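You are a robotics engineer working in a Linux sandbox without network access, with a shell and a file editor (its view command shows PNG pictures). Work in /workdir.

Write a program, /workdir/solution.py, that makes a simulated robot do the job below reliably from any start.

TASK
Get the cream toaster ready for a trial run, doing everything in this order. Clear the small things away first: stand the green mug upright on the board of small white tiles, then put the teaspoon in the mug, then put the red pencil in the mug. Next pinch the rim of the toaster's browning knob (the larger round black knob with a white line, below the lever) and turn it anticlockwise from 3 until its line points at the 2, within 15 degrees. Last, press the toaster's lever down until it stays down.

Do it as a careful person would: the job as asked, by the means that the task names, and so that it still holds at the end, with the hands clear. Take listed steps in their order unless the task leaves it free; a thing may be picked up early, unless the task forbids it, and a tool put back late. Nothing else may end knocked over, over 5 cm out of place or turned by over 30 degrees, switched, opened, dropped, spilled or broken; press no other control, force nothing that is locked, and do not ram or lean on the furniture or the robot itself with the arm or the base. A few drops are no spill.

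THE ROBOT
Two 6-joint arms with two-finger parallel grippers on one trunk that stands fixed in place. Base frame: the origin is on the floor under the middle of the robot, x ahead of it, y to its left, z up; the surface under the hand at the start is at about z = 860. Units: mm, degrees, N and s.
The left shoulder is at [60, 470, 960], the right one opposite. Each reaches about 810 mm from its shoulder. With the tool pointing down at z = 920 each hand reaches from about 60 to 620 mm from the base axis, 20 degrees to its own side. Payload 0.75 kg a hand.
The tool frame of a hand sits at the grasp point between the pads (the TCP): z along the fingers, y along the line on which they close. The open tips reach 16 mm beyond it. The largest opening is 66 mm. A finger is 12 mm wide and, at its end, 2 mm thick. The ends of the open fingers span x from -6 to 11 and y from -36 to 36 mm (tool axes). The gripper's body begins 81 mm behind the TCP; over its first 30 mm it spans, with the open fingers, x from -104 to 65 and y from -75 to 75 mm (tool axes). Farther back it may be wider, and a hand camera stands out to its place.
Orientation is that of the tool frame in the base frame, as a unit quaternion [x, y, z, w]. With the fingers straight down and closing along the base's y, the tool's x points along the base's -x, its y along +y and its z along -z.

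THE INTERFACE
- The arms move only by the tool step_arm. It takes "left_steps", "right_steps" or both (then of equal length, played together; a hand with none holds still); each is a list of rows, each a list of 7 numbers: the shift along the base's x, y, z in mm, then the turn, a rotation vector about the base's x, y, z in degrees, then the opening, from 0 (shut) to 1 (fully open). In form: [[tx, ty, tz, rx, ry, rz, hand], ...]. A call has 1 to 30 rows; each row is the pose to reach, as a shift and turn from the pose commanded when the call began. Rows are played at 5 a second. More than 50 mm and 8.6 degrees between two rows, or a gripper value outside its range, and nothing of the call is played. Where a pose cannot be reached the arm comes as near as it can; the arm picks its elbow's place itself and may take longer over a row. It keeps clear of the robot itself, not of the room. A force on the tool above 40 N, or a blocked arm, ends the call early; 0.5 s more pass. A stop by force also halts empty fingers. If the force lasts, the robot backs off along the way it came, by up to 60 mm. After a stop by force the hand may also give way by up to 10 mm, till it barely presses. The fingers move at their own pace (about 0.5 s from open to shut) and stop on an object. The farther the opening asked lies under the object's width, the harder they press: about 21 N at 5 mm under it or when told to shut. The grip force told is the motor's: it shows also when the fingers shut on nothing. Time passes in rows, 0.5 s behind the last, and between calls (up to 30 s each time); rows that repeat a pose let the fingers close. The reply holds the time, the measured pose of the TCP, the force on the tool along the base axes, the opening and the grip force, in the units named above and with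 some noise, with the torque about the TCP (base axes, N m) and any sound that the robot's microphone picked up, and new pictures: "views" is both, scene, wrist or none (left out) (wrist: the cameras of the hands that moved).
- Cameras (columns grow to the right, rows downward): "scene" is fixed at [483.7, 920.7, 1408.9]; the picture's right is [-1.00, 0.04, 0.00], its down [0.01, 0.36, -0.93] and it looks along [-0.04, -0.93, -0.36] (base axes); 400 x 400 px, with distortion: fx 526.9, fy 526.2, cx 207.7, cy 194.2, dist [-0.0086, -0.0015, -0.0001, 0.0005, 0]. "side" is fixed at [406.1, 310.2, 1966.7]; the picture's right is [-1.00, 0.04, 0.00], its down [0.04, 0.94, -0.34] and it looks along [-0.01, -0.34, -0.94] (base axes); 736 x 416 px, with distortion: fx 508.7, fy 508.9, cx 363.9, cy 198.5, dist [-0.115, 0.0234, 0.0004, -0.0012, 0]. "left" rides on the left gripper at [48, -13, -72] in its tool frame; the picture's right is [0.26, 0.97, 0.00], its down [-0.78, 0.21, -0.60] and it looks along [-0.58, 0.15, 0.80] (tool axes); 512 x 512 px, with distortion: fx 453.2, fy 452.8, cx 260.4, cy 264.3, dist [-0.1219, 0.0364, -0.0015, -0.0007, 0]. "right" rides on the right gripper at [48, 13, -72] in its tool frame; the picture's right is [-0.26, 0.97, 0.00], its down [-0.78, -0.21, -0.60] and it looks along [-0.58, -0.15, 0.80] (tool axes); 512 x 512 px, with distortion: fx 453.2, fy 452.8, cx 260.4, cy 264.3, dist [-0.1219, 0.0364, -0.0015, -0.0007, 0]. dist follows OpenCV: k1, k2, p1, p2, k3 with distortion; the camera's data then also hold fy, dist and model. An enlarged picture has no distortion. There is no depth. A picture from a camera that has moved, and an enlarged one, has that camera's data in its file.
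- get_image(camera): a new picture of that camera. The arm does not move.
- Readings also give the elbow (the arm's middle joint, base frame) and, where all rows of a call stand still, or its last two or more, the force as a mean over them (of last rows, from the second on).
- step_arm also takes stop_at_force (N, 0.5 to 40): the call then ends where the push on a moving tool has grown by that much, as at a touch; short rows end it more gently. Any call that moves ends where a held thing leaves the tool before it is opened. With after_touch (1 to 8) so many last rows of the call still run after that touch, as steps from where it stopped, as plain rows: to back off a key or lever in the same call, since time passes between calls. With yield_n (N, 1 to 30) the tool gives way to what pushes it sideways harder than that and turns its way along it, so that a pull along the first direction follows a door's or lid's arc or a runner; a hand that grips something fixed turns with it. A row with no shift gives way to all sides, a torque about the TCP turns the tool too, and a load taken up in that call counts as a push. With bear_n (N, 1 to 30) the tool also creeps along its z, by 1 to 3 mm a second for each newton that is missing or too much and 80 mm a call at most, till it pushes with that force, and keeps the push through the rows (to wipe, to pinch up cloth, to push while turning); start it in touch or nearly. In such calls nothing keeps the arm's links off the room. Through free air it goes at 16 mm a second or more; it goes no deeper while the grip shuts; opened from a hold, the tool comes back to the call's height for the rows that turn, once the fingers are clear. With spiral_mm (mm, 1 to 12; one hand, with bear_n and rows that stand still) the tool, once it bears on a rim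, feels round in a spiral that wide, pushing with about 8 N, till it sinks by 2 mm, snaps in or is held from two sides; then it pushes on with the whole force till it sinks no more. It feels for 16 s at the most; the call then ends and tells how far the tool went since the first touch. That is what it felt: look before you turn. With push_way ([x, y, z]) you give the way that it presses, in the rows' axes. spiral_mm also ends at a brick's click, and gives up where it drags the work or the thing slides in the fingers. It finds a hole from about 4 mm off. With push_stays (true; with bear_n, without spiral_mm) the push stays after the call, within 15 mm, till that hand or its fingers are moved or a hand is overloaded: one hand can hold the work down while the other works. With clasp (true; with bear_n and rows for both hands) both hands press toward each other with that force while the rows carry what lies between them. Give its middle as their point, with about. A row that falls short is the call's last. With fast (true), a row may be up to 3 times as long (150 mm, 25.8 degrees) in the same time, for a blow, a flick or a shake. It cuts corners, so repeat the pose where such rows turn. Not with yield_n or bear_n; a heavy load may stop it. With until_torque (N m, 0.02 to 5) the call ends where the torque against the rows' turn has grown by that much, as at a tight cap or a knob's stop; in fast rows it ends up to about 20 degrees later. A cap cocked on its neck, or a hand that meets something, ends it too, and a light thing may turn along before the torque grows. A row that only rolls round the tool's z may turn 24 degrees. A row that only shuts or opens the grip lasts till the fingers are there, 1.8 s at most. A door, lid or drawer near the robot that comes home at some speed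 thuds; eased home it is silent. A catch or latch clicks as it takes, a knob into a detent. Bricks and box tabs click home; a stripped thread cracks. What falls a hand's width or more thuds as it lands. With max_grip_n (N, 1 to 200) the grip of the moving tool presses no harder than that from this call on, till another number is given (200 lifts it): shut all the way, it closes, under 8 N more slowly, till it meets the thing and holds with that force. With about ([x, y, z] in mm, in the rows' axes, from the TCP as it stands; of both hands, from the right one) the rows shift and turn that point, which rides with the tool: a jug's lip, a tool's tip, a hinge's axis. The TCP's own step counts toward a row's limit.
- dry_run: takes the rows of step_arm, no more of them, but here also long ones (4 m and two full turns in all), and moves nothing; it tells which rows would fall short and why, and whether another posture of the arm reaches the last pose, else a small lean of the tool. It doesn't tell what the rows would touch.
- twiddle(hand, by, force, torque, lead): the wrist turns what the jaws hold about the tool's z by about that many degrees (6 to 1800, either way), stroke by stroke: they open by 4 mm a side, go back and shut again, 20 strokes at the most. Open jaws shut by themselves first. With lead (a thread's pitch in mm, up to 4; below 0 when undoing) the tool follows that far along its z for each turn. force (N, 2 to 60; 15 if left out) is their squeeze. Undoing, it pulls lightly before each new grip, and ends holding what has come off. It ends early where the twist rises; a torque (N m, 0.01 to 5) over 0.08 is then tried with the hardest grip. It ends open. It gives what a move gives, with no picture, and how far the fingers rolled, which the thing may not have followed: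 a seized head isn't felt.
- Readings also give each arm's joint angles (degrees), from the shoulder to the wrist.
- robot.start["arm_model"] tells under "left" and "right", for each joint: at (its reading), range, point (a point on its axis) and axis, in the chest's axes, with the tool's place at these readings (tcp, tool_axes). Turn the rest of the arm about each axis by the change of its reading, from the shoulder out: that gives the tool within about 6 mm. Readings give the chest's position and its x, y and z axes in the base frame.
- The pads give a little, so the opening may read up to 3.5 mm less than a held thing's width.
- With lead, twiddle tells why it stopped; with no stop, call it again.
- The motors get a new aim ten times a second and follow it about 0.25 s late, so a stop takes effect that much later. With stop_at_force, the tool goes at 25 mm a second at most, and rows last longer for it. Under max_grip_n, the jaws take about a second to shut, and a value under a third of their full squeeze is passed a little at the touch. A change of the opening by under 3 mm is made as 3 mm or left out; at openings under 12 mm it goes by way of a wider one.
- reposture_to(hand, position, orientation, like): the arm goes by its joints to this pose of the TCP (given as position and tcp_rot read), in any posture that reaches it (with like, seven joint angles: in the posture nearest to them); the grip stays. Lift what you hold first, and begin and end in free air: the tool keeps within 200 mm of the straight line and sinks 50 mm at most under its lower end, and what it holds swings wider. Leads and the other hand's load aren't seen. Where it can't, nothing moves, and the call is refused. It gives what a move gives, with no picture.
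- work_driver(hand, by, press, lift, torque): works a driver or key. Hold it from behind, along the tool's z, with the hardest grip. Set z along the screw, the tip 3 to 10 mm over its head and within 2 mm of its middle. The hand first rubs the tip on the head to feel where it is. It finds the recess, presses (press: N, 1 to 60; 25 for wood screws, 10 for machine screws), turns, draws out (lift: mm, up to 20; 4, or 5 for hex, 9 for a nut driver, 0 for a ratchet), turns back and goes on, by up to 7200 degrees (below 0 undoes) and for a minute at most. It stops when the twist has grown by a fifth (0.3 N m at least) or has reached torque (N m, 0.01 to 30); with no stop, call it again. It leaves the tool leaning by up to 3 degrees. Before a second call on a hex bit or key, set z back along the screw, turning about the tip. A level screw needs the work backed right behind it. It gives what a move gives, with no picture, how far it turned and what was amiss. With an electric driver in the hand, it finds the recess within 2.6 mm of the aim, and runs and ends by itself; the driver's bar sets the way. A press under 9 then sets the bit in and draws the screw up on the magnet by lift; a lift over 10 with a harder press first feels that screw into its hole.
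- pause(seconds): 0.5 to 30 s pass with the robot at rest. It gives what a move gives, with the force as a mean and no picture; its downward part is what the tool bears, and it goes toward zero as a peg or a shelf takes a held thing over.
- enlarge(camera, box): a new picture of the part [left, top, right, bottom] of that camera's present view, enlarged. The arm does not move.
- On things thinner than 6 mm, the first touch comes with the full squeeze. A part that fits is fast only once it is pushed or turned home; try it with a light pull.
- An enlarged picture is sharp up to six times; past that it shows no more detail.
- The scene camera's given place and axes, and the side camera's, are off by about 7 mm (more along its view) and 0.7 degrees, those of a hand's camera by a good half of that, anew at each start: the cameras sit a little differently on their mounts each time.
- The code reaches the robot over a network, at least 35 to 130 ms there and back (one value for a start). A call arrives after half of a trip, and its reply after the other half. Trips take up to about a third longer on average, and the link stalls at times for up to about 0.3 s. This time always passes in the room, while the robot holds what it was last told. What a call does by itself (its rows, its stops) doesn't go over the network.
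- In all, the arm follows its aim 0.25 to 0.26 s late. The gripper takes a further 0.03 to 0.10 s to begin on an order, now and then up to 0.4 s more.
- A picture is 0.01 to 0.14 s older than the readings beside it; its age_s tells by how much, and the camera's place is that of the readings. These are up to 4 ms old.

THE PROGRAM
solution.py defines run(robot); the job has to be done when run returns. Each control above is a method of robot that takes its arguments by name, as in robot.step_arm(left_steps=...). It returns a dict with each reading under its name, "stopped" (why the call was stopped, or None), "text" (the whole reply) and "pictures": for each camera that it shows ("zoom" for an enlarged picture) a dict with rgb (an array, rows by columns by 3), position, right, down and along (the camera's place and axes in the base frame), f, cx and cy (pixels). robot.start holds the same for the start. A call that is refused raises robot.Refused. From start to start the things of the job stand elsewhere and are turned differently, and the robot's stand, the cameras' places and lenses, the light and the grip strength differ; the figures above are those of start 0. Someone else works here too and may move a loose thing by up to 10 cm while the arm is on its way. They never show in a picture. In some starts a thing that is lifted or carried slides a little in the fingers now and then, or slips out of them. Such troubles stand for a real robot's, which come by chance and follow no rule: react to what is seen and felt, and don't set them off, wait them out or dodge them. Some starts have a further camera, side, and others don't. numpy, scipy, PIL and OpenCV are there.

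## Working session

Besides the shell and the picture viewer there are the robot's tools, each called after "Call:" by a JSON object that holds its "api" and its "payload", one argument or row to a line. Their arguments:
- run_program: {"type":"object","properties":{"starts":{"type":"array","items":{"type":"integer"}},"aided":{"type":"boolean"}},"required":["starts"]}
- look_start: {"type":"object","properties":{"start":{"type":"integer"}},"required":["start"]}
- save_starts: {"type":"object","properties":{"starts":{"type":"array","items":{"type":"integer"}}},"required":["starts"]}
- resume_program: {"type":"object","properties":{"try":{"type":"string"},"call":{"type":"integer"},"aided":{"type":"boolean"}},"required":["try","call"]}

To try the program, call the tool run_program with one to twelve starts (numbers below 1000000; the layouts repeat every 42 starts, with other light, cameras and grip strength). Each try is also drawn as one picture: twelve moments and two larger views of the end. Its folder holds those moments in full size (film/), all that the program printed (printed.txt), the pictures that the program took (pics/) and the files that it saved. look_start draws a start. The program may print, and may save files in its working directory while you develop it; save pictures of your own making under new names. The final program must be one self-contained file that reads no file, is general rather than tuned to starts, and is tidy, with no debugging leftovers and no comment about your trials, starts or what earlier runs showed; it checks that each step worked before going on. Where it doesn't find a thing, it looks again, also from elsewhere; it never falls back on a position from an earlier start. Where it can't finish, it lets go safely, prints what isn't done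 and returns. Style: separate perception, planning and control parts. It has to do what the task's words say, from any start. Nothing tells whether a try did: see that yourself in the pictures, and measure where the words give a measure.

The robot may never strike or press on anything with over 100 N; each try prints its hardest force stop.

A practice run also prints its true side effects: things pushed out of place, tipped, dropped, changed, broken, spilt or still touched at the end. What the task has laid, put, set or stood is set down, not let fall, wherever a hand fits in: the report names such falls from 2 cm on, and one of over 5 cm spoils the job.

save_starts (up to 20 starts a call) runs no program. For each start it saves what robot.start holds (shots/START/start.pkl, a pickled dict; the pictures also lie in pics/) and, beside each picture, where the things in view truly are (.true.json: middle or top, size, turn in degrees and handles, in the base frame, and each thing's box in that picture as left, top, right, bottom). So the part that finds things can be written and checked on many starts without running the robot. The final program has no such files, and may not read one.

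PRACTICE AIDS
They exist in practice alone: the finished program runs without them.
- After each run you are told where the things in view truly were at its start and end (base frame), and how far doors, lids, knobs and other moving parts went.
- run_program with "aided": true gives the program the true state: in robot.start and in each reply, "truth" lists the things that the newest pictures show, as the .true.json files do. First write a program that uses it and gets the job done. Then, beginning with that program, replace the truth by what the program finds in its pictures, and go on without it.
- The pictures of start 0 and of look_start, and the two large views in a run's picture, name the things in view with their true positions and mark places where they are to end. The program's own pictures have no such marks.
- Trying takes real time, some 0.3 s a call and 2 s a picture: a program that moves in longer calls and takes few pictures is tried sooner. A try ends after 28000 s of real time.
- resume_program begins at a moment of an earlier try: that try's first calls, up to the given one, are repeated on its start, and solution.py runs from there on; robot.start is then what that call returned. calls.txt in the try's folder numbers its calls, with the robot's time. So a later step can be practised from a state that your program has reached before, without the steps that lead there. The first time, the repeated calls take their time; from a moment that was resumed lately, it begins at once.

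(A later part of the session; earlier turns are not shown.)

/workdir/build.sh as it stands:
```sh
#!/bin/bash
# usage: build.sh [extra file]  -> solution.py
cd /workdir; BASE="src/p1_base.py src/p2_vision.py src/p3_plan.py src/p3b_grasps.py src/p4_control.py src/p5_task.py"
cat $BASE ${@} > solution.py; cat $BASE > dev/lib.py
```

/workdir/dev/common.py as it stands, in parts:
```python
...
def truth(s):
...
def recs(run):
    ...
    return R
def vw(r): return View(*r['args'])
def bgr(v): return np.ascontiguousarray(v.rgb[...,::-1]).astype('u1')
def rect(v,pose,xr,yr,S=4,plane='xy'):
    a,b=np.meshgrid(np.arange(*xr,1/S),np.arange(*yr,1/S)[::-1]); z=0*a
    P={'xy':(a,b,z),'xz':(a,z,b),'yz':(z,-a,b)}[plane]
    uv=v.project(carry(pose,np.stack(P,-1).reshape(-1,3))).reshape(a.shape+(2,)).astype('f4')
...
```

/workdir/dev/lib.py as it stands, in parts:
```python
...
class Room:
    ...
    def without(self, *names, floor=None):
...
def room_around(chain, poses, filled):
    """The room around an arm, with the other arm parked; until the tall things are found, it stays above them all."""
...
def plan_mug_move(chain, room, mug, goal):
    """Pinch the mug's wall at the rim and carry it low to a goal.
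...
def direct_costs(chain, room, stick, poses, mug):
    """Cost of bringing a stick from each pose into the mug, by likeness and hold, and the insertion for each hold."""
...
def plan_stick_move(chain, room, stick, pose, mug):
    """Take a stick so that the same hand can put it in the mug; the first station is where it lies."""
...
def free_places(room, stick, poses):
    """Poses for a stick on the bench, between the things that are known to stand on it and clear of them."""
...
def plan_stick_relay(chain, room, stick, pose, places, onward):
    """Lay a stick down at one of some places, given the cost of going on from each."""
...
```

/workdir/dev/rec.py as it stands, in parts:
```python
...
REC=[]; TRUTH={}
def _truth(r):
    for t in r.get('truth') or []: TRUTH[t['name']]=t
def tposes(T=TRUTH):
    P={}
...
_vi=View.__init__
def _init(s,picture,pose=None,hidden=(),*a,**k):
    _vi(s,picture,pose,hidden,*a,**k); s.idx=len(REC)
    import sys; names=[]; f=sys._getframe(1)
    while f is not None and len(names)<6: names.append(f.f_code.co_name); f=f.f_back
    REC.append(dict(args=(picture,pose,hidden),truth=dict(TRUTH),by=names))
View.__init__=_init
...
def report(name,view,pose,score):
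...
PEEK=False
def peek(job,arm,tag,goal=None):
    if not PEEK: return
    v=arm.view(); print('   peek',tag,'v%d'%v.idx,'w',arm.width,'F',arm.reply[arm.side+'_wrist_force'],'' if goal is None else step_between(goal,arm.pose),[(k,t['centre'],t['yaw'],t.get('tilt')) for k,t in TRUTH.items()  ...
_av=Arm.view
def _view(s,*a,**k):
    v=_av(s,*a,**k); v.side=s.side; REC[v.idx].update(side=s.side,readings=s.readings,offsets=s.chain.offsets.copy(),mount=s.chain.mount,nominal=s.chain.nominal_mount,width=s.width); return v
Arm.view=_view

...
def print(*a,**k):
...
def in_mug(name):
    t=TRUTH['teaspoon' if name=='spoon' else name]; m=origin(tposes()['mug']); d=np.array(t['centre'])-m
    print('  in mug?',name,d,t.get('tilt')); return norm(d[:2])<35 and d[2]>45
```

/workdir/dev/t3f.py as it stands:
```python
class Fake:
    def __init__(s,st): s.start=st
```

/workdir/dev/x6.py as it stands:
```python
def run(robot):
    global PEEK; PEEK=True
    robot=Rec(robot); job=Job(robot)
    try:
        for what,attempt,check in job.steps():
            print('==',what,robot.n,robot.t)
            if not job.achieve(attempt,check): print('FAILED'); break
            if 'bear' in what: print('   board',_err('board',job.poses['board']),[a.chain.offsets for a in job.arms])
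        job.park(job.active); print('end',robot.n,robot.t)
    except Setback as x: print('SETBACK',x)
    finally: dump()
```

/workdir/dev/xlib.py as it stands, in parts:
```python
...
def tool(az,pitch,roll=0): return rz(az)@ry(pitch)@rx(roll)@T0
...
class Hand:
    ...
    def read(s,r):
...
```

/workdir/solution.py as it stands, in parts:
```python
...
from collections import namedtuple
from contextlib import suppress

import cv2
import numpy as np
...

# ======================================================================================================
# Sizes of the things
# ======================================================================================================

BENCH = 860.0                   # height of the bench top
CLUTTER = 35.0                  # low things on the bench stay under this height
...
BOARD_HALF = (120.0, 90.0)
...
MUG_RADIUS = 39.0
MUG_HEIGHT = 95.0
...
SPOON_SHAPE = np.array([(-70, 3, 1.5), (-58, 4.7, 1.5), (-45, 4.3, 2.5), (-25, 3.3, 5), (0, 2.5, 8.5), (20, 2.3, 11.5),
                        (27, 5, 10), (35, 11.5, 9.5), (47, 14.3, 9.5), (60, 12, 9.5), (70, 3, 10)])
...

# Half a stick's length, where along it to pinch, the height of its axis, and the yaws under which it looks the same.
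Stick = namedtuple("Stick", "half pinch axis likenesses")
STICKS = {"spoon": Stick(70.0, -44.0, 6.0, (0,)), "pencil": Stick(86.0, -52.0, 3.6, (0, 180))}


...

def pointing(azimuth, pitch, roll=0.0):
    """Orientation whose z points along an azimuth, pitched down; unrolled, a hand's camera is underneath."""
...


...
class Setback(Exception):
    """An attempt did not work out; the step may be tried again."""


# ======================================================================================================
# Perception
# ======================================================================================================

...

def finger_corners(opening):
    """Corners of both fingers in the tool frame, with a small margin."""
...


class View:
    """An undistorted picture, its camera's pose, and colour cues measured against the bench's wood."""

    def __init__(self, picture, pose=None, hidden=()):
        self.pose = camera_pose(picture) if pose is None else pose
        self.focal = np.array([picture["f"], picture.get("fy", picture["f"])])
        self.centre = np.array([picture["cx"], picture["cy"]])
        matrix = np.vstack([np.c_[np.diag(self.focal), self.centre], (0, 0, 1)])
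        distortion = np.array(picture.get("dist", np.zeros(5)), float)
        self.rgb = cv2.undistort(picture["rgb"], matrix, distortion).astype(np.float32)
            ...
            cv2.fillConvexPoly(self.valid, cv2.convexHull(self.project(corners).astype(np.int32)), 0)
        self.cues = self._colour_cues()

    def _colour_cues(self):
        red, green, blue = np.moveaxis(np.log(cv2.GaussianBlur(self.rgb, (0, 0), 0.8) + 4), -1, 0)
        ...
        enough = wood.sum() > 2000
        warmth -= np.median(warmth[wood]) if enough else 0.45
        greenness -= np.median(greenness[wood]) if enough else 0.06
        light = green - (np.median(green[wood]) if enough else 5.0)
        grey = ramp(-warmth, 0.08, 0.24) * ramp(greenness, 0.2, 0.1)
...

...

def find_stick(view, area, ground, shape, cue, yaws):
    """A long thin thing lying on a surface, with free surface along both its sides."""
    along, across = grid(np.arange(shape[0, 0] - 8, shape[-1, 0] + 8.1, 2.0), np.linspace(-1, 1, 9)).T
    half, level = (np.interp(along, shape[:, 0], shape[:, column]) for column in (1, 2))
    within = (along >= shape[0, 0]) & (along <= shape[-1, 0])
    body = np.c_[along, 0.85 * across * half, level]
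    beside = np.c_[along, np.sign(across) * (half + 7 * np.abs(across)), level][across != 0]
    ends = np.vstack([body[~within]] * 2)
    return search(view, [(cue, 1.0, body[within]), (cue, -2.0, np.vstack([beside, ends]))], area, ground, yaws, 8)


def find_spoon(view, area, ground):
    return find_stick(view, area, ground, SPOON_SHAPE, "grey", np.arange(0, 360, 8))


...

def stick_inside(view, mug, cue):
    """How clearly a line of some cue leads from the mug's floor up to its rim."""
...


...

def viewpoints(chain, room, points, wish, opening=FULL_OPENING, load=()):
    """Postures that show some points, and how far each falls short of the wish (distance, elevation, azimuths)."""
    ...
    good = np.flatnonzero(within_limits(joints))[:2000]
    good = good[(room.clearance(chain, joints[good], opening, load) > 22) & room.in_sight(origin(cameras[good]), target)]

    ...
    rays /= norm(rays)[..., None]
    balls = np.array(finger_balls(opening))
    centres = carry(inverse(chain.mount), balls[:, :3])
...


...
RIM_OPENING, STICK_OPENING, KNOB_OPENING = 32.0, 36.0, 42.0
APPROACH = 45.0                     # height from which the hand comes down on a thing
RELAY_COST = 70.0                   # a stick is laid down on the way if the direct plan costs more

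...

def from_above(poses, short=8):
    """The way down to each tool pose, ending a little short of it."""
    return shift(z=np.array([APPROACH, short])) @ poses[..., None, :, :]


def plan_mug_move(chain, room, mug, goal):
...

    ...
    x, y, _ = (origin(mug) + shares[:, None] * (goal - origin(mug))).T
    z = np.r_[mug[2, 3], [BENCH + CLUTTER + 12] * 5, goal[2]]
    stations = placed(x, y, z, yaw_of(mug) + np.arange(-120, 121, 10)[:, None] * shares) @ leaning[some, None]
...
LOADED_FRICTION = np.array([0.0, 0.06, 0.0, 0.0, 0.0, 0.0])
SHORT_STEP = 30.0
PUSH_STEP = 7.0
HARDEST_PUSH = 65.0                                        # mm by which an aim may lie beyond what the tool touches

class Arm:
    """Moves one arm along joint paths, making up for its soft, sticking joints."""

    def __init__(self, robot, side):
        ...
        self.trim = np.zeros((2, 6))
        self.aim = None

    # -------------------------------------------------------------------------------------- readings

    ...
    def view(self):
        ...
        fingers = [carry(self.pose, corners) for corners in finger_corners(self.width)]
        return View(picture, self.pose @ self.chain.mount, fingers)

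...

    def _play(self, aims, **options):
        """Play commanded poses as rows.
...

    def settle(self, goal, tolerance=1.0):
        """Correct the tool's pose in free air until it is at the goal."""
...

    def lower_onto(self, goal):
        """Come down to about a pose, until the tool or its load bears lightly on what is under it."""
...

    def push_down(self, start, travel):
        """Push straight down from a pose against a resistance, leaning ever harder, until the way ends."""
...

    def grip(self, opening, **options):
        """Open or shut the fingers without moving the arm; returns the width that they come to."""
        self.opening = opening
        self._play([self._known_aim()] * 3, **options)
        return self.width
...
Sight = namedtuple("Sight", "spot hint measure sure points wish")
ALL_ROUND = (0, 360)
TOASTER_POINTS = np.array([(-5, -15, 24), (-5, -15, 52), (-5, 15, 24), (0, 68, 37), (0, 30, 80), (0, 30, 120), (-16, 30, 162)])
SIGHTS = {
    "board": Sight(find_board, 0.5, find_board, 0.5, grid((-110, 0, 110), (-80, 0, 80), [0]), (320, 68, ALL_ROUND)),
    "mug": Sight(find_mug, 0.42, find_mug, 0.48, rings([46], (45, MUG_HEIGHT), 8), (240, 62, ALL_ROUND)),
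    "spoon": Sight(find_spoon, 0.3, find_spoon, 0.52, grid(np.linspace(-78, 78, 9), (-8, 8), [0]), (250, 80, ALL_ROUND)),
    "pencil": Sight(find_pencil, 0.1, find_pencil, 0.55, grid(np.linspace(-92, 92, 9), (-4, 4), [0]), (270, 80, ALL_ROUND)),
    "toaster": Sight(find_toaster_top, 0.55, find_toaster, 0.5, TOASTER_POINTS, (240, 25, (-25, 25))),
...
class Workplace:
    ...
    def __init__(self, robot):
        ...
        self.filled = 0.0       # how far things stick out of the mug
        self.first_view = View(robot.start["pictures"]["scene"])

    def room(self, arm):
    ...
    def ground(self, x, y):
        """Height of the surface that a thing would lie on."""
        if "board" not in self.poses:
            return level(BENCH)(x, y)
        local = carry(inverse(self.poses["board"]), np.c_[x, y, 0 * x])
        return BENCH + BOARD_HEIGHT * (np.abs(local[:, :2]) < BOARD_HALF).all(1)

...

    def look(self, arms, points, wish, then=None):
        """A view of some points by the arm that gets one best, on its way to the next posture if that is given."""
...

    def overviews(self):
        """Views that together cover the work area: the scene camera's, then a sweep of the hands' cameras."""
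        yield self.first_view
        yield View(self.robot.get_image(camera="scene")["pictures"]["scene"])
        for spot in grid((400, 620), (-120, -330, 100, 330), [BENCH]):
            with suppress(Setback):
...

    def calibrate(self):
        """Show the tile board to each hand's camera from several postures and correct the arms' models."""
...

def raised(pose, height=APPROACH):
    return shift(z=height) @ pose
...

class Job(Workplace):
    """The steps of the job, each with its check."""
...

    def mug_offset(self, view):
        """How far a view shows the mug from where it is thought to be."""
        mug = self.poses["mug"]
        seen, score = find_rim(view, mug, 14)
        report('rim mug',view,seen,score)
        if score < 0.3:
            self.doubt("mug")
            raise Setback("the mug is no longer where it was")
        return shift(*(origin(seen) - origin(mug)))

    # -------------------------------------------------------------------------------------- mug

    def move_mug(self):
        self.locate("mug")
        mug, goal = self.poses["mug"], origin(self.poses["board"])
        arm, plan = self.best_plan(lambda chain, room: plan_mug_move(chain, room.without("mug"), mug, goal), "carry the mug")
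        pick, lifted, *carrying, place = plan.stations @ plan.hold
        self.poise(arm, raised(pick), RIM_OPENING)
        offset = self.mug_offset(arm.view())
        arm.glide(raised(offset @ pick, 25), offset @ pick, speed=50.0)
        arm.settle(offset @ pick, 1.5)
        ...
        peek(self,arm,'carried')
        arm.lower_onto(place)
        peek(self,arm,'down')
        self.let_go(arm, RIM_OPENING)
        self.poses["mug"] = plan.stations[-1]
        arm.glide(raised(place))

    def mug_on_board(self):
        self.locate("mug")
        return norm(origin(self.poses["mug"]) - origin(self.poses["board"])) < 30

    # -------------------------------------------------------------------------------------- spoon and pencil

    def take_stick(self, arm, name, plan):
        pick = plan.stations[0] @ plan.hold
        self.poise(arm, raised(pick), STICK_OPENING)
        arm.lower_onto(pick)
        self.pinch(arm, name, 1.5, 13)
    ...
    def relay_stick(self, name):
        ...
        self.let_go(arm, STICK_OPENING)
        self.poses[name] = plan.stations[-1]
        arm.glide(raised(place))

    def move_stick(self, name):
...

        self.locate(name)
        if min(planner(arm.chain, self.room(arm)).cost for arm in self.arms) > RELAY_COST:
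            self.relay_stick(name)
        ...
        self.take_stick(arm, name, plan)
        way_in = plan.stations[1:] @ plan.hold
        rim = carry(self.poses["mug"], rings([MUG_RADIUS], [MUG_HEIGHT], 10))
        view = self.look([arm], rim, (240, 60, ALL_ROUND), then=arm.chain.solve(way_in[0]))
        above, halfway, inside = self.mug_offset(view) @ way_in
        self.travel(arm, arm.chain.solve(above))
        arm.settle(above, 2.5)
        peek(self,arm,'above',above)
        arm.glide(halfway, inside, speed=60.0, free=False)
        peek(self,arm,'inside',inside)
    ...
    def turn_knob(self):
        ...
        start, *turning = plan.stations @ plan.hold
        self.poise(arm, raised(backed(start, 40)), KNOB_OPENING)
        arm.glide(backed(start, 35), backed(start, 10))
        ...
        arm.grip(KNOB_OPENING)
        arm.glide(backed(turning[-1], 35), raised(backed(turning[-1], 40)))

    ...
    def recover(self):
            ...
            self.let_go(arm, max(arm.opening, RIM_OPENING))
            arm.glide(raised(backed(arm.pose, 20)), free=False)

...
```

View /workdir/v/a.png

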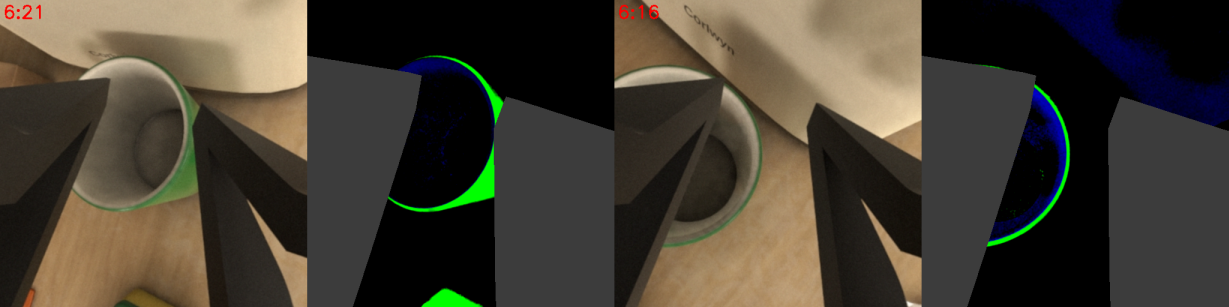

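```bash
cd /workdir/dev; cat > t17.py <<'E'
from common import *
for run in sys.argv[1:]:
    R=recs(run); out={'left':[],'right':[]}
    for i,r in enumerate(R):
        if 'side' not in r: continue
        v=vw(r); red,green,blue=np.moveaxis(np.log(cv2.GaussianBlur(v.rgb,(0,0),0.8)+4),-1,0)
        w,g=red-blue,green-(red+blue)/2
        wood=(np.abs(w-0.53)<0.24)&(np.abs(g-0.06)<0.07)&(green>4.3)&(v.valid>0)
        if wood.sum()>2000: out[r['side']].append('%d:%d/%d'%(i,100*np.median(w[wood]),100*np.percentile(w[wood],75)))
    for k in out: print(run,k,' '.join(out[k][:34]))
E
python t17.py 014_start6 014_start0 014_start5
```

```text
014_start6 left 1:55/58 2:57/60 3:57/61 4:57/60 5:54/58 13:53/56 14:54/61 15:55/62 16:43/51 17:42/47 19:50/57 20:50/60 21:36/60 22:33/54 23:33/35 24:32/34 25:55/60 27:53/56 28:55/58 29:58/60 30:61/64 31:49/57 32:49/56 33:55/58 34:58/60 35:53/58 36:45/54 37:48/55 38:52/57 39:53/57 40:54/57 41:55/59 42:56/60 43:55/57
014_start6 right 6:50/54 7:53/58 8:54/58 9:52/55 10:52/55 11:51/55 12:54/57
014_start0 left 1:50/53 2:50/52 3:52/56 4:50/53 5:49/52
014_start0 right 6:46/49 7:47/50 8:48/53 9:48/51 10:47/50 11:46/51 12:51/54 13:45/50 14:48/52 15:47/52 16:47/52 17:48/53 18:46/49 19:47/51 20:48/53 21:46/49 22:47/52 23:48/53 24:48/52 25:48/53 26:49/53 27:48/52
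014_start5 left 1:51/53 2:50/53 3:49/52 4:50/53 5:49/52 13:53/56 14:52/54 15:51/53 16:35/45 17:39/45 18:50/53 20:47/50 21:49/52 22:50/52 23:52/55 24:49/53 25:49/52 26:50/53 27:46/53 29:47/50 30:48/51 34:49/51 35:53/55 36:51/54 37:51/53 38:49/51 39:49/51 40:51/53 41:52/54 42:50/53 43:49/51 44:52/53 45:49/53 46:50/53
014_start5 right 6:52/55 7:53/57 8:50/53 9:53/56 10:54/56 11:51/55 12:52/55 31:51/53 32:52/54 33:51/53 51:52/54 52:49/51 53:52/55
```

```bash
cd /workdir && python - <<'E'
def sub(p,*pairs):
    s=open(p).read()
    for a,b in pairs:
        assert s.count(a)==1,(p,a,s.count(a))
        s=s.replace(a,b)
    open(p,'w').write(s)
def between(p,a,b,new):
    s=open(p).read(); i=s.index(a); j=s.index(b,i) if b else len(s)
    open(p,'w').write(s[:i]+new+s[j:])
open('dev/ed.py','w').write('''def sub(p,*pairs):
    s=open(p).read()
    for a,b in pairs:
        assert s.count(a)==1,(p,a,s.count(a))
        s=s.replace(a,b)
    open(p,'w').write(s)
def between(p,a,b,new):
    s=open(p).read(); i=s.index(a); j=s.index(b,i) if b else len(s)
    open(p,'w').write(s[:i]+new+s[j:])
P1,P2,P3,P3B,P4,P5=['/workdir/src/'+n+'.py' for n in('p1_base','p2_vision','p3_plan','p3b_grasps','p4_control','p5_task')]
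''')
E
cd /workdir/dev && python - <<'E'
from ed import *
sub(P1,('''# Half a stick's length, where along it to pinch, the height of its axis, and the yaws under which it looks the same.
Stick = namedtuple("Stick", "half pinch axis likenesses")
STICKS = {"spoon": Stick(70.0, -44.0, 6.0, (0,)), "pencil": Stick(86.0, -52.0, 3.6, (0, 180))}
''','''# Half a stick's length, where along it to pinch, the height of its axis, the yaws under which it looks the same,
# and the cues by which it shows on the bench and inside the mug.
Stick = namedtuple("Stick", "half pinch axis likenesses shape cue cue_inside")
STICKS = {"spoon": Stick(70.0, -44.0, 6.0, (0,), SPOON_SHAPE, "grey", "streak"),
          "pencil": Stick(86.0, -52.0, 3.6, (0, 180), PENCIL_SHAPE, "red", "red")}
'''),('''def pointing(azimuth''','''def raised(pose, height):
    return shift(z=height) @ pose


def backed(pose, distance):
    return pose @ shift(z=-distance)


def pointing(azimuth'''),('''the step may be tried again."""
''','''the step may be tried again."""


class Blocked(Setback):
    """A move ended because the force on the tool read too high."""
'''))
sub(P2,('''    """An undistorted picture, its camera's pose, and colour cues measured against the bench's wood."""

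    def __init__(self, picture, pose=None, hidden=()):
        self.pose = camera_pose(picture) if pose is None else pose
''','''    """An undistorted picture, its camera's pose, and colour cues measured against the bench's wood.

    The list of tints gathers the wood's colour in all pictures of the same camera.
    """

    def __init__(self, picture, pose, tints, hidden=()):
        self.pose = pose
'''),('self._colour_cues()','self._colour_cues(tints)'),('def _colour_cues(self):','def _colour_cues(self, tints):'),
('''        warmth -= np.median(warmth[wood]) if enough else 0.45
        greenness -= np.median(greenness[wood]) if enough else 0.06
''','''        if enough:
            tints.append((np.median(warmth[wood]), np.median(greenness[wood])))
        tint = np.median(tints or [(0.5, 0.06)], 0)
        warmth, greenness = warmth - tint[0], greenness - tint[1]
'''),('''def find_stick(view, area, ground, shape, cue, yaws):
    """A long thin thing lying on a surface, with free surface along both its sides."""
''','''def find_stick(stick, view, area, ground):
    """A long thin thing lying on a surface, with free surface along both its sides."""
    shape, yaws = stick.shape, np.arange(0, 360 / len(stick.likenesses), 7.5)
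'''),('''    half, level = (np.interp''','''    half, height = (np.interp'''),('0.85 * across * half, level]','0.85 * across * half, height]'),('np.abs(across)), level][across','np.abs(across)), height][across'),
('''[(cue, 1.0, body[within]), (cue, -2.0, np.vstack([beside, ends]))], area''','''[(stick.cue, 1.0, body[within]), (stick.cue, -2.0, np.vstack([beside, ends]))], area'''))
between(P2,'def find_spoon(','def stick_inside(','''def stick_lies_at(stick, view, pose):
    """Whether the part of a stick that is in view shows at about a pose."""
    along = np.arange(stick.shape[0, 0] + 6, stick.shape[-1, 0] - 5, 2)
    spine = np.c_[along, 0 * along, np.interp(along, stick.shape[:, 0], stick.shape[:, 2])]
    aside, yaw = grid(np.arange(-8, 8.1, 1), np.arange(-6, 6.1, 2)).T
    points = carry(pose @ placed(0, aside, 0, yaw), spine)
    return (view.sample(view.cues[stick.cue], points).sum(1) / np.maximum(view.shows(points).sum(1), 8)).max() > 0.5


''')
sub(P1,('from contextlib import suppress\n','from contextlib import suppress\nfrom functools import partial\n'))
sub(P3B,('''APPROACH = 45.0                     # height from which the hand comes down on a thing
''','''CARRY_HEIGHT = BENCH + CLUTTER + 20
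'''),('''def from_above(poses, short=8):
    """The way down to each tool pose, ending a little short of it."""
    return shift(z=np.array([APPROACH, short])) @ poses[..., None, :, :]
''','''def hovering(pose):
    """Where the hand waits above a tool pose, with that place in its camera's view."""
    return raised(backed(pose, 30), 28)


def from_above(poses, short=8):
    """The way down to each tool pose, ending a little short of it."""
    return np.stack([hovering(poses), raised(poses, 28), raised(poses, short)], -3)
'''),('[BENCH + CLUTTER + 12] * 5','[CARRY_HEIGHT] * 5'))

sub(P4,('SHORT_STEP = 30.0\n','STRETCHED = 80.0                                           # elbow angle under which friction can read as a push\nFEEL_STEP = 4.0\n'),
('''        self.aim = None

    # ----''','''        self.wary_below = 0.0
        self.aim = None
        self.tints = []

    # ----'''),('View(picture, self.pose @ self.chain.mount, fingers)','View(picture, self.pose @ self.chain.mount, self.tints, fingers)'),
('''class Arm:
''','''def stairs(start, end, heading):
    """Postures, and the way each joint is pushed in them, that move shoulder and elbow by turns.

    When the two move against each other in a stretched arm, their friction reads as a large force on the tool.
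    Here the one that raises the hand goes first, while the other is pushed the same way, too weakly to follow.
    """
    rising = 1 if heading[1] < 0 else 2
    up, down = heading.copy(), heading.copy()
    up[1:3], down[1:3] = -0.6, 0.6
    up[rising], down[3 - rising] = -1, 1
    corners = np.linspace(start, end, 2 + int(np.abs(end - start)[1:3].max() / 2.5))
    for last, goal in zip(corners, corners[1:]):
        high = last.copy()
        high[[rising, 4]] += (goal - last)[rising] * np.array([1, -1])
        yield from ((last, up), (high, up), (high, up), (high, down), (goal, down), (goal, down))


class Arm:
'''))
between(P4,'    def _play(self','    def settle(','''    def _play(self, aims):
        """Play commanded poses as rows."""
        for part in np.split(np.array(aims), range(30, len(aims), 30)):
            rows = np.c_[step_between(self._known_aim(), part), np.full(len(part), self.opening / FULL_OPENING)]
            self.reply = self.robot.step_arm(**{self.side + "_steps": rows.tolist()}, views="none")
            trouble = self.reply["stopped"] or ("out of reach" if "out of reach" in self.reply["text"] else None)
            self.aim = None if trouble else part[-1]
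            if trouble:
                raise (Blocked if "force on the tool" in trouble else Setback)(f"the {self.side} arm reports: {trouble}")

    def _lag(self, joints, push):
        """How far each joint comes to rest from its aim, given the way it is pushed."""
        weight = self.chain.gravity(joints)
        learned = (self.trim[0] * (1 + push) + self.trim[1] * (1 - push)) / 2
        return SAG * weight - push * (FRICTION + LOADED_FRICTION * np.abs(weight)) + learned

    def _aims(self, goals):
        """The poses to command so that the joints pass through some postures."""
        aims, last = [self._known_aim()], self.joints
        for goal in goals:
            moving = np.abs(goal - last) > 0.06
            self.heading = np.where(moving, np.sign(goal - last), self.heading)
            by_turns = goal[2] < self.wary_below and self.heading[1] != self.heading[2]
            for joints, push in stairs(last, goal, self.heading) if by_turns else [(goal, self.heading)]:
                previous = aims[-1]
                step = step_between(previous, self.chain.forward(joints - self.chain.offsets - self._lag(joints, push) + self.lean))
                parts = 1 + int(max(norm(step[:3]) / 48, norm(step[3:]) / 8.3))
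                aims += [stepped(previous, step * share) for share in np.arange(1, parts + 1) / parts]
            last = np.where(moving, goal, last)
        return aims[1:] + aims[-1:]

    def follow(self, path, speed=150.0, free=True):
        """Move along the corners of a joint path; in free air, learn from the miss."""
        start = self.joints
        goals = eased(self.chain, np.vstack([start, path]), speed)
        for tries_left in (2, 1, 0):
            try:
                self._play(self._aims(goals))
                break
            except Blocked:
                if not tries_left or self.joints[2] > STRETCHED:
                    raise
                self.wary_below = max(self.wary_below, self.joints[2] + 12)
                goals = goals[effort(self.joints, goals).argmin():]
        if free and not len(self.load):
            miss = 0.8 * np.clip(self.joints - goals[-1], -1, 1) * (np.abs(goals - start).max(0) > 0.06)
            self.trim = np.clip(self.trim + miss * [self.heading > 0, self.heading < 0], -1.5, 1.5)

''')
between(P4,'    def lower_onto(','    def push_down(','''    def lower_onto(self, goal, early=1.0):
        """Feel the way down, from a height above a pose, until the tool or its load bears lightly on something."""
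        self.glide(raised(goal, early), speed=45.0, free=False)
        for height in np.arange(early - FEEL_STEP, -12, -FEEL_STEP):
            before = self.pose[2, 3]
            self.glide(raised(goal, height), free=False)
            print('    feel',height,(before - self.pose[2, 3]).round(1),(self.pose[2,3]-goal[2,3]).round(1))
            if before - self.pose[2, 3] < FEEL_STEP / 2 and self.pose[2, 3] > goal[2, 3] + height + 2:
                return

''')
sub(P4,('def grip(self, opening, **options):','def grip(self, opening):'),('* 3, **options)','* 3)'))
sub(P3,('def viewpoints(chain, room, points, wish, opening=FULL_OPENING, load=()):','''def eased(chain, corners, speed):
    """Postures, one for each row, along the corners of a joint path; the pace eases in and out."""
    fine = np.vstack([np.linspace(a, b, 8, endpoint=False) for a, b in zip(corners, corners[1:])] + [corners[-1]])
    lengths = np.maximum(norm(np.diff(origin(chain.forward(fine)), axis=0)), 4 * np.abs(np.diff(fine, axis=0)).max(1))
    marks = np.r_[0, np.cumsum(lengths)]
    shares = np.linspace(0, 1, 2 + int(1.3 * marks[-1] * 5 / speed))[1:]
    ways = marks[-1] * (shares - 0.6 * np.sin(2 * np.pi * shares) / (2 * np.pi))
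    return np.stack([np.interp(ways, marks, column) for column in fine.T], 1)


def viewpoints(chain, room, points, wish):'''),('joints[good], opening, load) > 22)','joints[good], FULL_OPENING) > 22)'),('balls = np.array(finger_balls(opening))','balls = np.array(finger_balls(FULL_OPENING))'))

sub(P5,('''    "spoon": Sight(find_spoon, 0.3, find_spoon, 0.52, grid(np.linspace(-78, 78, 9), (-8, 8), [0]), (250, 80, ALL_ROUND)),
    "pencil": Sight(find_pencil, 0.1, find_pencil, 0.55,''','''    "spoon": Sight(find_spoon, 0.3, find_spoon, 0.52, grid(np.linspace(-78, 78, 9), (-8, 8), [0]), (250, 80, ALL_ROUND)),
    "pencil": Sight(find_pencil, 0.1, find_pencil, 0.55,'''),
('ALL_ROUND = (0, 360)\n','ALL_ROUND = (0, 360)\nfind_spoon, find_pencil = (partial(find_stick, STICKS[name]) for name in ("spoon", "pencil"))\n'),
('''        self.first_view = View(robot.start["pictures"]["scene"])
''','''        self.scene_tints = []
        picture = robot.start["pictures"]["scene"]
        self.first_view = View(picture, camera_pose(picture), self.scene_tints)
'''),('        yield View(self.robot.get_image(camera="scene")["pictures"]["scene"])\n','        yield self.scene_view()\n'))
between(P5,'    def look(self','    def overviews(','''    def look(self, arms, points, wish):
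        """A view of some points by the arm that gets one best."""
        options = []
        for arm in arms:
            joints, shortfall = viewpoints(arm.chain, self.room(arm), points, wish)
            cost = shortfall + 0.5 * effort(arm.joints, joints) + 2 * np.maximum(60 - joints[:, 2], 0)
            options += [(cost.min(), arm, joints[cost.argmin()])] if len(cost) else []
        if not options:
            raise Setback("there is no place to look from")
        _, arm, joints = min(options, key=lambda option: option[0])
        self.travel(arm, joints)
        if arm.opening < FULL_OPENING:
            arm.grip(FULL_OPENING)
        return arm.view()

    def scene_view(self):
        return View(self.robot.get_image(camera="scene")["pictures"]["scene"], self.first_view.pose, self.scene_tints)

    def confirm(self, name):
        """Make sure that the scene camera does not show a thing elsewhere than it is thought to be."""
        sight, view, place = SIGHTS[name], self.scene_view(), origin(self.poses[name])
        elsewhere, best = sight.spot(view, area_around(place, 130), self.ground)
        report('confirm '+name,view,elsewhere,best)
        if best > sight.hint and norm(origin(elsewhere) - place) > 22:
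            if sight.spot(view, area_around(place, 4), self.ground)[1] < 0.8 * best:
                self.doubt(name, elsewhere)
                raise Setback(f"the {name} is no longer where it was")

''')
between(P5,'    def calibrate(self)','\n\n# ======','''    def sight_board(self, arm, board, tried):
        """A sighting of the board from the posture that adds most to those tried; None if it does not show well."""
        sight = SIGHTS["board"]
        joints, shortfall = viewpoints(arm.chain, self.room(arm), carry(board, sight.points), sight.wish)
        if len(tried) >= 18 or not len(joints):
            raise Setback("the tile board does not show well enough to calibrate the arms")
        some = np.argsort(shortfall)[:400]
        joints, shortfall = joints[some], shortfall[some]
        worth = most_telling(arm.chain, joints, tried, board) - shortfall / 50 - effort(arm.joints, joints) / 60
        self.travel(arm, joints[worth.argmax()])
        tried.append(arm.joints)
        view = arm.view()
        seen, score = find_board(view, area_around(origin(board), 130))
        if score > 0.3:
            seen = measure_board(view, seen @ turn("z", 180.0 * (abs(wrapped(yaw_of(seen) - yaw_of(board))) > 90)))
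        return (arm.chain, arm.readings, inverse(view.pose) @ seen) if score > 0.3 and seen is not None else None

    def calibrate(self):
        """Show the tile board to each hand's camera from several postures, and correct arms and cameras by it."""
        board, sightings = next(self.hints("board"), None), []
        if board is None:
            raise Setback("the tile board was not found")
        for arm in self.arms:
            tried, misfits = [], []
            while sum(s[0] is arm.chain and misfit < 4 for s, misfit in zip(sightings, misfits)) < 5:
                sighting = self.sight_board(arm, board, tried)
                if sighting is not None:
                    sightings.append(sighting)
                    board, misfits = calibrate([each.chain for each in self.arms], sightings, board)
                    if (misfits > 12).sum() >= 3:
                        self.first_view = self.scene_view()
                        raise Setback("the tile board was moved during the calibration")
        print('  misfits',misfits)
        self.poses["board"] = board
        seen, score = find_board(self.first_view, area_around(origin(board), 100))
        if score > SIGHTS["board"].hint:
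            self.first_view.pose = swivelled(self.first_view.pose, origin(seen), origin(board))
''')
sub(P2,('def finger_corners(','''def swivelled(camera, seen, true):
    """A camera's pose, turned on the spot so that what it placed at one point comes to lie at another."""
    rotation = Rotation.align_vectors(true - origin(camera), seen - origin(camera))[0]
    return stepped(camera, np.r_[0, 0, 0, rotation.as_rotvec(degrees=True)])


def finger_corners('''))
between(P5,'def raised(pose','class Job','')
between(P5,'    def mug_offset(','    # -------------------------------------------------------------------------------------- mug','''    def mug_offset(self, view):
        """How far a close view shows the mug from where it is thought to be."""
        mug = self.poses["mug"]
        if view.shows(carry(mug, rings([MUG_RADIUS], [MUG_HEIGHT]))).mean() < 0.25:
            self.confirm("mug")
            return identity()
        seen, share = find_rim(view, mug, 12)
        report('rim mug',view,seen,share)
        if share < 0.33:
            self.doubt("mug")
            raise Setback("the mug is no longer where it was")
        return shift(*(origin(seen) - origin(mug)))

''')
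sub(P5,('''        self.poise(arm, raised(pick), RIM_OPENING)
        offset = self.mug_offset(arm.view())
        arm.glide(raised(offset @ pick, 25)''','''        self.poise(arm, hovering(pick), RIM_OPENING)
        offset = self.mug_offset(arm.view())
        arm.glide(raised(offset @ pick, 28)'''),('''        arm.lower_onto(place)
        peek(self,arm,'down')''','''        self.confirm("board")
        arm.lower_onto(place, 20.0)
        peek(self,arm,'down')'''),('''plan.stations[-1]
        arm.glide(raised(place))

    def mug_on_board(self):
        self.locate("mug")
        return norm(origin(self.poses["mug"]) - origin(self.poses["board"])) < 30
''','''plan.stations[-1]
        arm.glide(raised(place, 28), hovering(place))

    def mug_on_board(self):
        self.locate("mug")
        local = origin(inverse(self.poses["board"]) @ self.poses["mug"])
        return (np.abs(local[:2]) < np.array(BOARD_HALF) - MUG_RADIUS).all()
'''),('''        self.poise(arm, raised(pick), STICK_OPENING)
        arm.lower_onto(pick)''','''        self.poise(arm, hovering(pick), STICK_OPENING)
        if not stick_lies_at(STICKS[name], arm.view(), plan.stations[0]):
            raise Setback(f"the {name} is no longer where it was")
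        arm.glide(raised(pick, 24))
        arm.lower_onto(pick)'''),('''        self.poses[name] = plan.stations[-1]
        arm.glide(raised(place))''','''        self.poses[name] = plan.stations[-1]
        arm.glide(raised(place, 28), hovering(place))'''),
('''        way_in = plan.stations[1:] @ plan.hold
        rim = carry(self.poses["mug"], rings([MUG_RADIUS], [MUG_HEIGHT], 10))
        view = self.look([arm], rim, (240, 60, ALL_ROUND), then=arm.chain.solve(way_in[0]))
        above, halfway, inside = self.mug_offset(view) @ way_in
''','''        above, halfway, inside = plan.stations[1:] @ plan.hold
'''),('''        peek(self,arm,'above',above)
''','''        self.confirm("mug")
        peek(self,arm,'above',above)
'''),('''        self.locate("mug")
        self.look([self.active], carry(self.poses["mug"], rings([55], [MUG_HEIGHT + 15], 10)), (250, 82, ALL_ROUND))
        return in_mug(name)
''','''        for _ in range(2):
            clearness = stick_inside(self.locate("mug"), self.poses["mug"], STICKS[name].cue_inside)
            print('  inside',name,round(clearness,2),in_mug(name))
            if clearness > 0.5:
                return True
        return False
'''),('raised(backed(start, 40))','raised(backed(start, 40), 45)'),('raised(backed(turning[-1], 40))','raised(backed(turning[-1], 40), 45)'),('arm.glide(raised(backed(arm.pose, 20)), free=False)','arm.glide(raised(backed(arm.pose, 20), 45), free=False)'),
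('''        self.locate("mug")
        mug, goal =''','''        if "board" not in self.poses:
            self.locate("board")
        self.locate("mug")
        mug, goal ='''),('''        self.locate(name)
        if min(''','''        if "mug" not in self.poses:
            self.locate("mug")
        self.locate(name)
        if min('''))
s=open('rec.py').read()
s=s.replace('''def _init(s,picture,pose=None,hidden=(),*a,**k):
    _vi(s,picture,pose,hidden,*a,**k)''','''def _init(s,picture,pose,tints,hidden=()):
    t0=list(tints); _vi(s,picture,pose,tints,hidden)''').replace('args=(picture,pose,hidden)','args=(picture,pose,t0,hidden)')
s=s.replace("    print('  in mug?',name,d,t.get('tilt')); return","    return")
s=s.replace('''def _truth(r):
    for t in r.get('truth') or []: TRUTH[t['name']]=t
''','''def _truth(r):
    for t in r.get('truth') or []: TRUTH[t['name']]=t
''')
s=s.replace("""    if not PEEK: return
    v=arm.view(); print('   peek',tag,'v%d'%v.idx,'w',arm.width,'F',arm.reply[arm.side+'_wrist_force'],'' if goal is None else step_between(goal,arm.pose),[(k,t['centre'],t['yaw'],t.get('tilt')) for k,t in TRUTH.items() if k in('mug','teaspoon','pencil') and norm(np.array(t['centre'])-origin(arm.pose))<110])
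""","""    if not PEEK: return
    v=arm.view(); name,hold,_=job.held; t=TRUTH[{'spoon':'teaspoon'}.get(name,name)]
    c={'mug':(19,0,47.5),'spoon':(0,0,7),'pencil':(0,0,3.6)}[name]
    d=carry(inverse(arm.pose),[t['centre']])[0]-carry(inverse(hold),[c])[0]
    print('   peek',tag,'v%d'%v.idx,'w',arm.width,'F',np.round(arm.reply[arm.side+'_wrist_force']),'inhand',d,'z',t['foot_top_z'],'tilt',t.get('tilt'))
""")
open('rec.py','w').write(s)
s=open('common.py').read()
s=s.replace("def vw(r): return View(*r['args'])","""def vw(r):
    a=r['args']
    if len(a)==3: a=(a[0],camera_pose(a[0]) if a[1] is None else a[1],[],a[2])
    return View(a[0],a[1],list(a[2]),a[3])
def sv(p): return View(p,camera_pose(p),[])""")
open('common.py','w').write(s)
E
cd /workdir; ./build.sh dev/rec.py dev/x6.py; python -m pyflakes solution.py 2>/dev/null | head; cat dev/t12.py dev/t14.py
```

```text
from common import *
from t3f import Fake
def pit(p): return np.degrees(np.arcsin(-p[2,2]))
for s in range(40):
    st=start(s); P=tposes(truth(s)); C=[Arm(Fake(st),k).chain for k in('left','right')]; t=time.time(); out=f'{s:2d}'
    pl=[plan_mug_move(c,room_around(c,P,0).without('mug'),P['mug'],origin(P['board'])) for c in C]; i=np.argmin([p.cost for p in pl]); p=pl[i]
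    out+=' mug %s %4.0f tilt %3.0f cam%s lean %2.0f turn %4.0f'%('LR'[i],p.cost,90-pit(p.hold),'^' if p.hold[2,0]>0 else 'v',np.degrees(np.arccos(min(1,p.stations[0][2,2]))),wrapped(yaw_of(p.stations[-1])-yaw_of(P['mug']))); P['mug']=p.stations[-1]
    for k,f in(('spoon',0),('pencil',35)):
        pl=[plan_stick_move(c,room_around(c,P,f),STICKS[k],P[k],P['mug']) for c in C]; i=np.argmin([p.cost for p in pl]); p=pl[i]
        out+=' | %s %s %4.0f th %3.0f pitch %3.0f %s'%(k,'LR'[i],p.cost,np.degrees(np.arcsin(p.hold[0,2])),pit(p.stations[-1]@p.hold),'^' if p.hold[0,0]<0 else 'v') if p.cost<1e9 else ' | %s'%k+' '*28
    print(out,'%.1fs'%(time.time()-t),flush=True)
from common import *
from t3f import Fake
for s in range(40):
    st=start(s); P=tposes(truth(s)); C=[Arm(Fake(st),k).chain for k in('left','right')]; t=time.time(); out=f'{s:2d}'
    pl=[plan_mug_move(c,room_around(c,P,0).without('mug'),P['mug'],origin(P['board'])) for c in C]; i=np.argmin([p.cost for p in pl]); p=pl[i]; P['mug']=p.stations[-1]
    for k,f in(('spoon',0),('pencil',31)):
        pl=[plan_stick_move(c,room_around(c,P,f),STICKS[k],P[k],P['mug']) for c in C]; i=np.argmin([p.cost for p in pl]); p=pl[i]
        if p.cost<70: continue
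        places=free_places(room_around(C[0],P,f),STICKS[k],P)
        on=np.array([direct_costs(c,room_around(c,P,f),STICKS[k],places,P['mug'])[0].min((1,2)) for c in C])
        pl=[plan_stick_relay(c,room_around(c,P,f),STICKS[k],P[k],places,on.min(0)) for c in C]; i=np.argmin([p.cost for p in pl]); q=pl[i]
        j=np.argmin(np.abs(places-q.stations[-1]).sum((1,2)))
        out+=' | %s n=%d %s %4.0f from %s to %s %4.0f onward %s'%(k,len(places),'LR'[i],q.cost,origin(P[k])[:2].round(),origin(q.stations[-1])[:2],yaw_of(q.stations[-1]),on[:,j].round())+' cant %.0f'%np.degrees(np.arcsin(q.hold[2,1]))
    if len(out)>3: print(out,'%.1fs'%(time.time()-t),flush=True)
```

```bash
cd /workdir/dev && python - <<'E'
from ed import *
sub(P5,('''                self.doubt(name, elsewhere)
''','''                self.poses[name] = elsewhere
'''),('''        if "board" not in self.poses:
            self.locate("board")
''',''))
E
cd ..; ./build.sh dev/rec.py dev/x6.py; cd dev; cat > t18.py <<'E'
from common import *
from t3f import Fake
def lean(p): return np.degrees(np.arccos(min(1,p.stations[0][2,2])))
for s in range(int(sys.argv[1]),40,2):
    st=start(s); P=tposes(truth(s)); C=[Arm(Fake(st),k).chain for k in('left','right')]; out=f'{s}:'
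    pl=[plan_mug_move(c,room_around(c,P,0).without('mug'),P['mug'],origin(P['board'])) for c in C]; i=np.argmin([p.cost for p in pl]); p=pl[i]
    out+='m%s%.0f/l%.0f/q%.0f'%('LR'[i],p.cost,lean(p),C[i].solve(p.stations[0]@p.hold)[2]); P['mug']=p.stations[-1]
    for k,f in(('spoon',0),('pencil',31)):
        pl=[plan_stick_move(c,room_around(c,P,f),STICKS[k],P[k],P['mug']) for c in C]; i=np.argmin([p.cost for p in pl]); p=pl[i]
        if p.cost<70: out+=' %s%s%.0f'%(k[0],'LR'[i],p.cost); continue
        places=free_places(room_around(C[0],P,f),STICKS[k],P)
        on=np.array([direct_costs(c,room_around(c,P,f),STICKS[k],places,P['mug'])[0].min((1,2)) for c in C])
        pl=[plan_stick_relay(c,room_around(c,P,f),STICKS[k],P[k],places,on.min(0)) for c in C]; i=np.argmin([p.cost for p in pl]); q=pl[i]
        out+=' %s>%s%.0f'%(k[0],'LR'[i],q.cost)
    print(out,end=' | ',flush=True)
E
(python t18.py 0 > /tmp/a & python t18.py 1 > /tmp/b; wait); cat /tmp/a; echo; cat /tmp/b
```

```text
0:mR106/l32/q51 sR25 pR32 | 2:mL40/l0/q50 s>R76 p>R43 | 4:mL34/l0/q52 sR47 pR62 | 6:mL37/l0/q56 sL27 pR40 | 8:mL33/l0/q62 s>R55 pR62 | 10:mL36/l0/q56 sL23 p>R44 | 12:mL45/l0/q50 sL29 p>R66 | 14:mL37/l0/q55 sL25 p>R55 | 16:mL38/l0/q56 s>L49 pR52 | 18:mL27/l0/q56 sL23 pR59 | 20:mL28/l0/q62 s>R41 p>R42 | 22:mL49/l0/q49 s>L45 p>R45 | 24:mL28/l0/q61 sL24 pR55 | 26:mL59/l0/q49 sL23 pL34 | 28:mL38/l0/q60 sR50 pR62 | 30:mL44/l0/q55 s>L51 pL28 | 32:mR61/l0/q47 sR22 pR27 | 34:mL46/l0/q51 sL29 p>R44 | 36:mL46/l0/q54 sL23 p>R43 | 38:mR149/l32/q48 s>R45 pR28 | 
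1:mL34/l0/q56 sL24 p>R43 | 3:mL45/l0/q51 s>L53 pR40 | 5:mL69/l40/q48 sL24 p>R44 | 7:mL46/l0/q50 s>R71 p>R45 | 9:mL46/l0/q51 sL32 pL29 | 11:mL37/l0/q50 sL50 pL35 | 13:mL33/l0/q57 sL25 pR50 | 15:mL63/l0/q50 sL23 pR66 | 17:mL36/l0/q52 sL27 pR60 | 19:mL30/l0/q55 sL23 pR50 | 21:mL64/l0/q49 s>L39 p>R49 | 23:mL64/l40/q50 sL29 p>R47 | 25:mL38/l0/q51 sR25 pR31 | 27:mL80/l8/q46 sR34 pR55 | 29:mL42/l0/q52 sL30 p>R45 | 31:mL45/l0/q52 sR35 pR41 | 33:mL34/l0/q62 sL30 pR54 | 35:mL28/l0/q55 sL23 p>R95 | 37:mL40/l0/q52 s>R46 p>R43 | 39:mR60/l0/q48 sR22 pR30 | 
```

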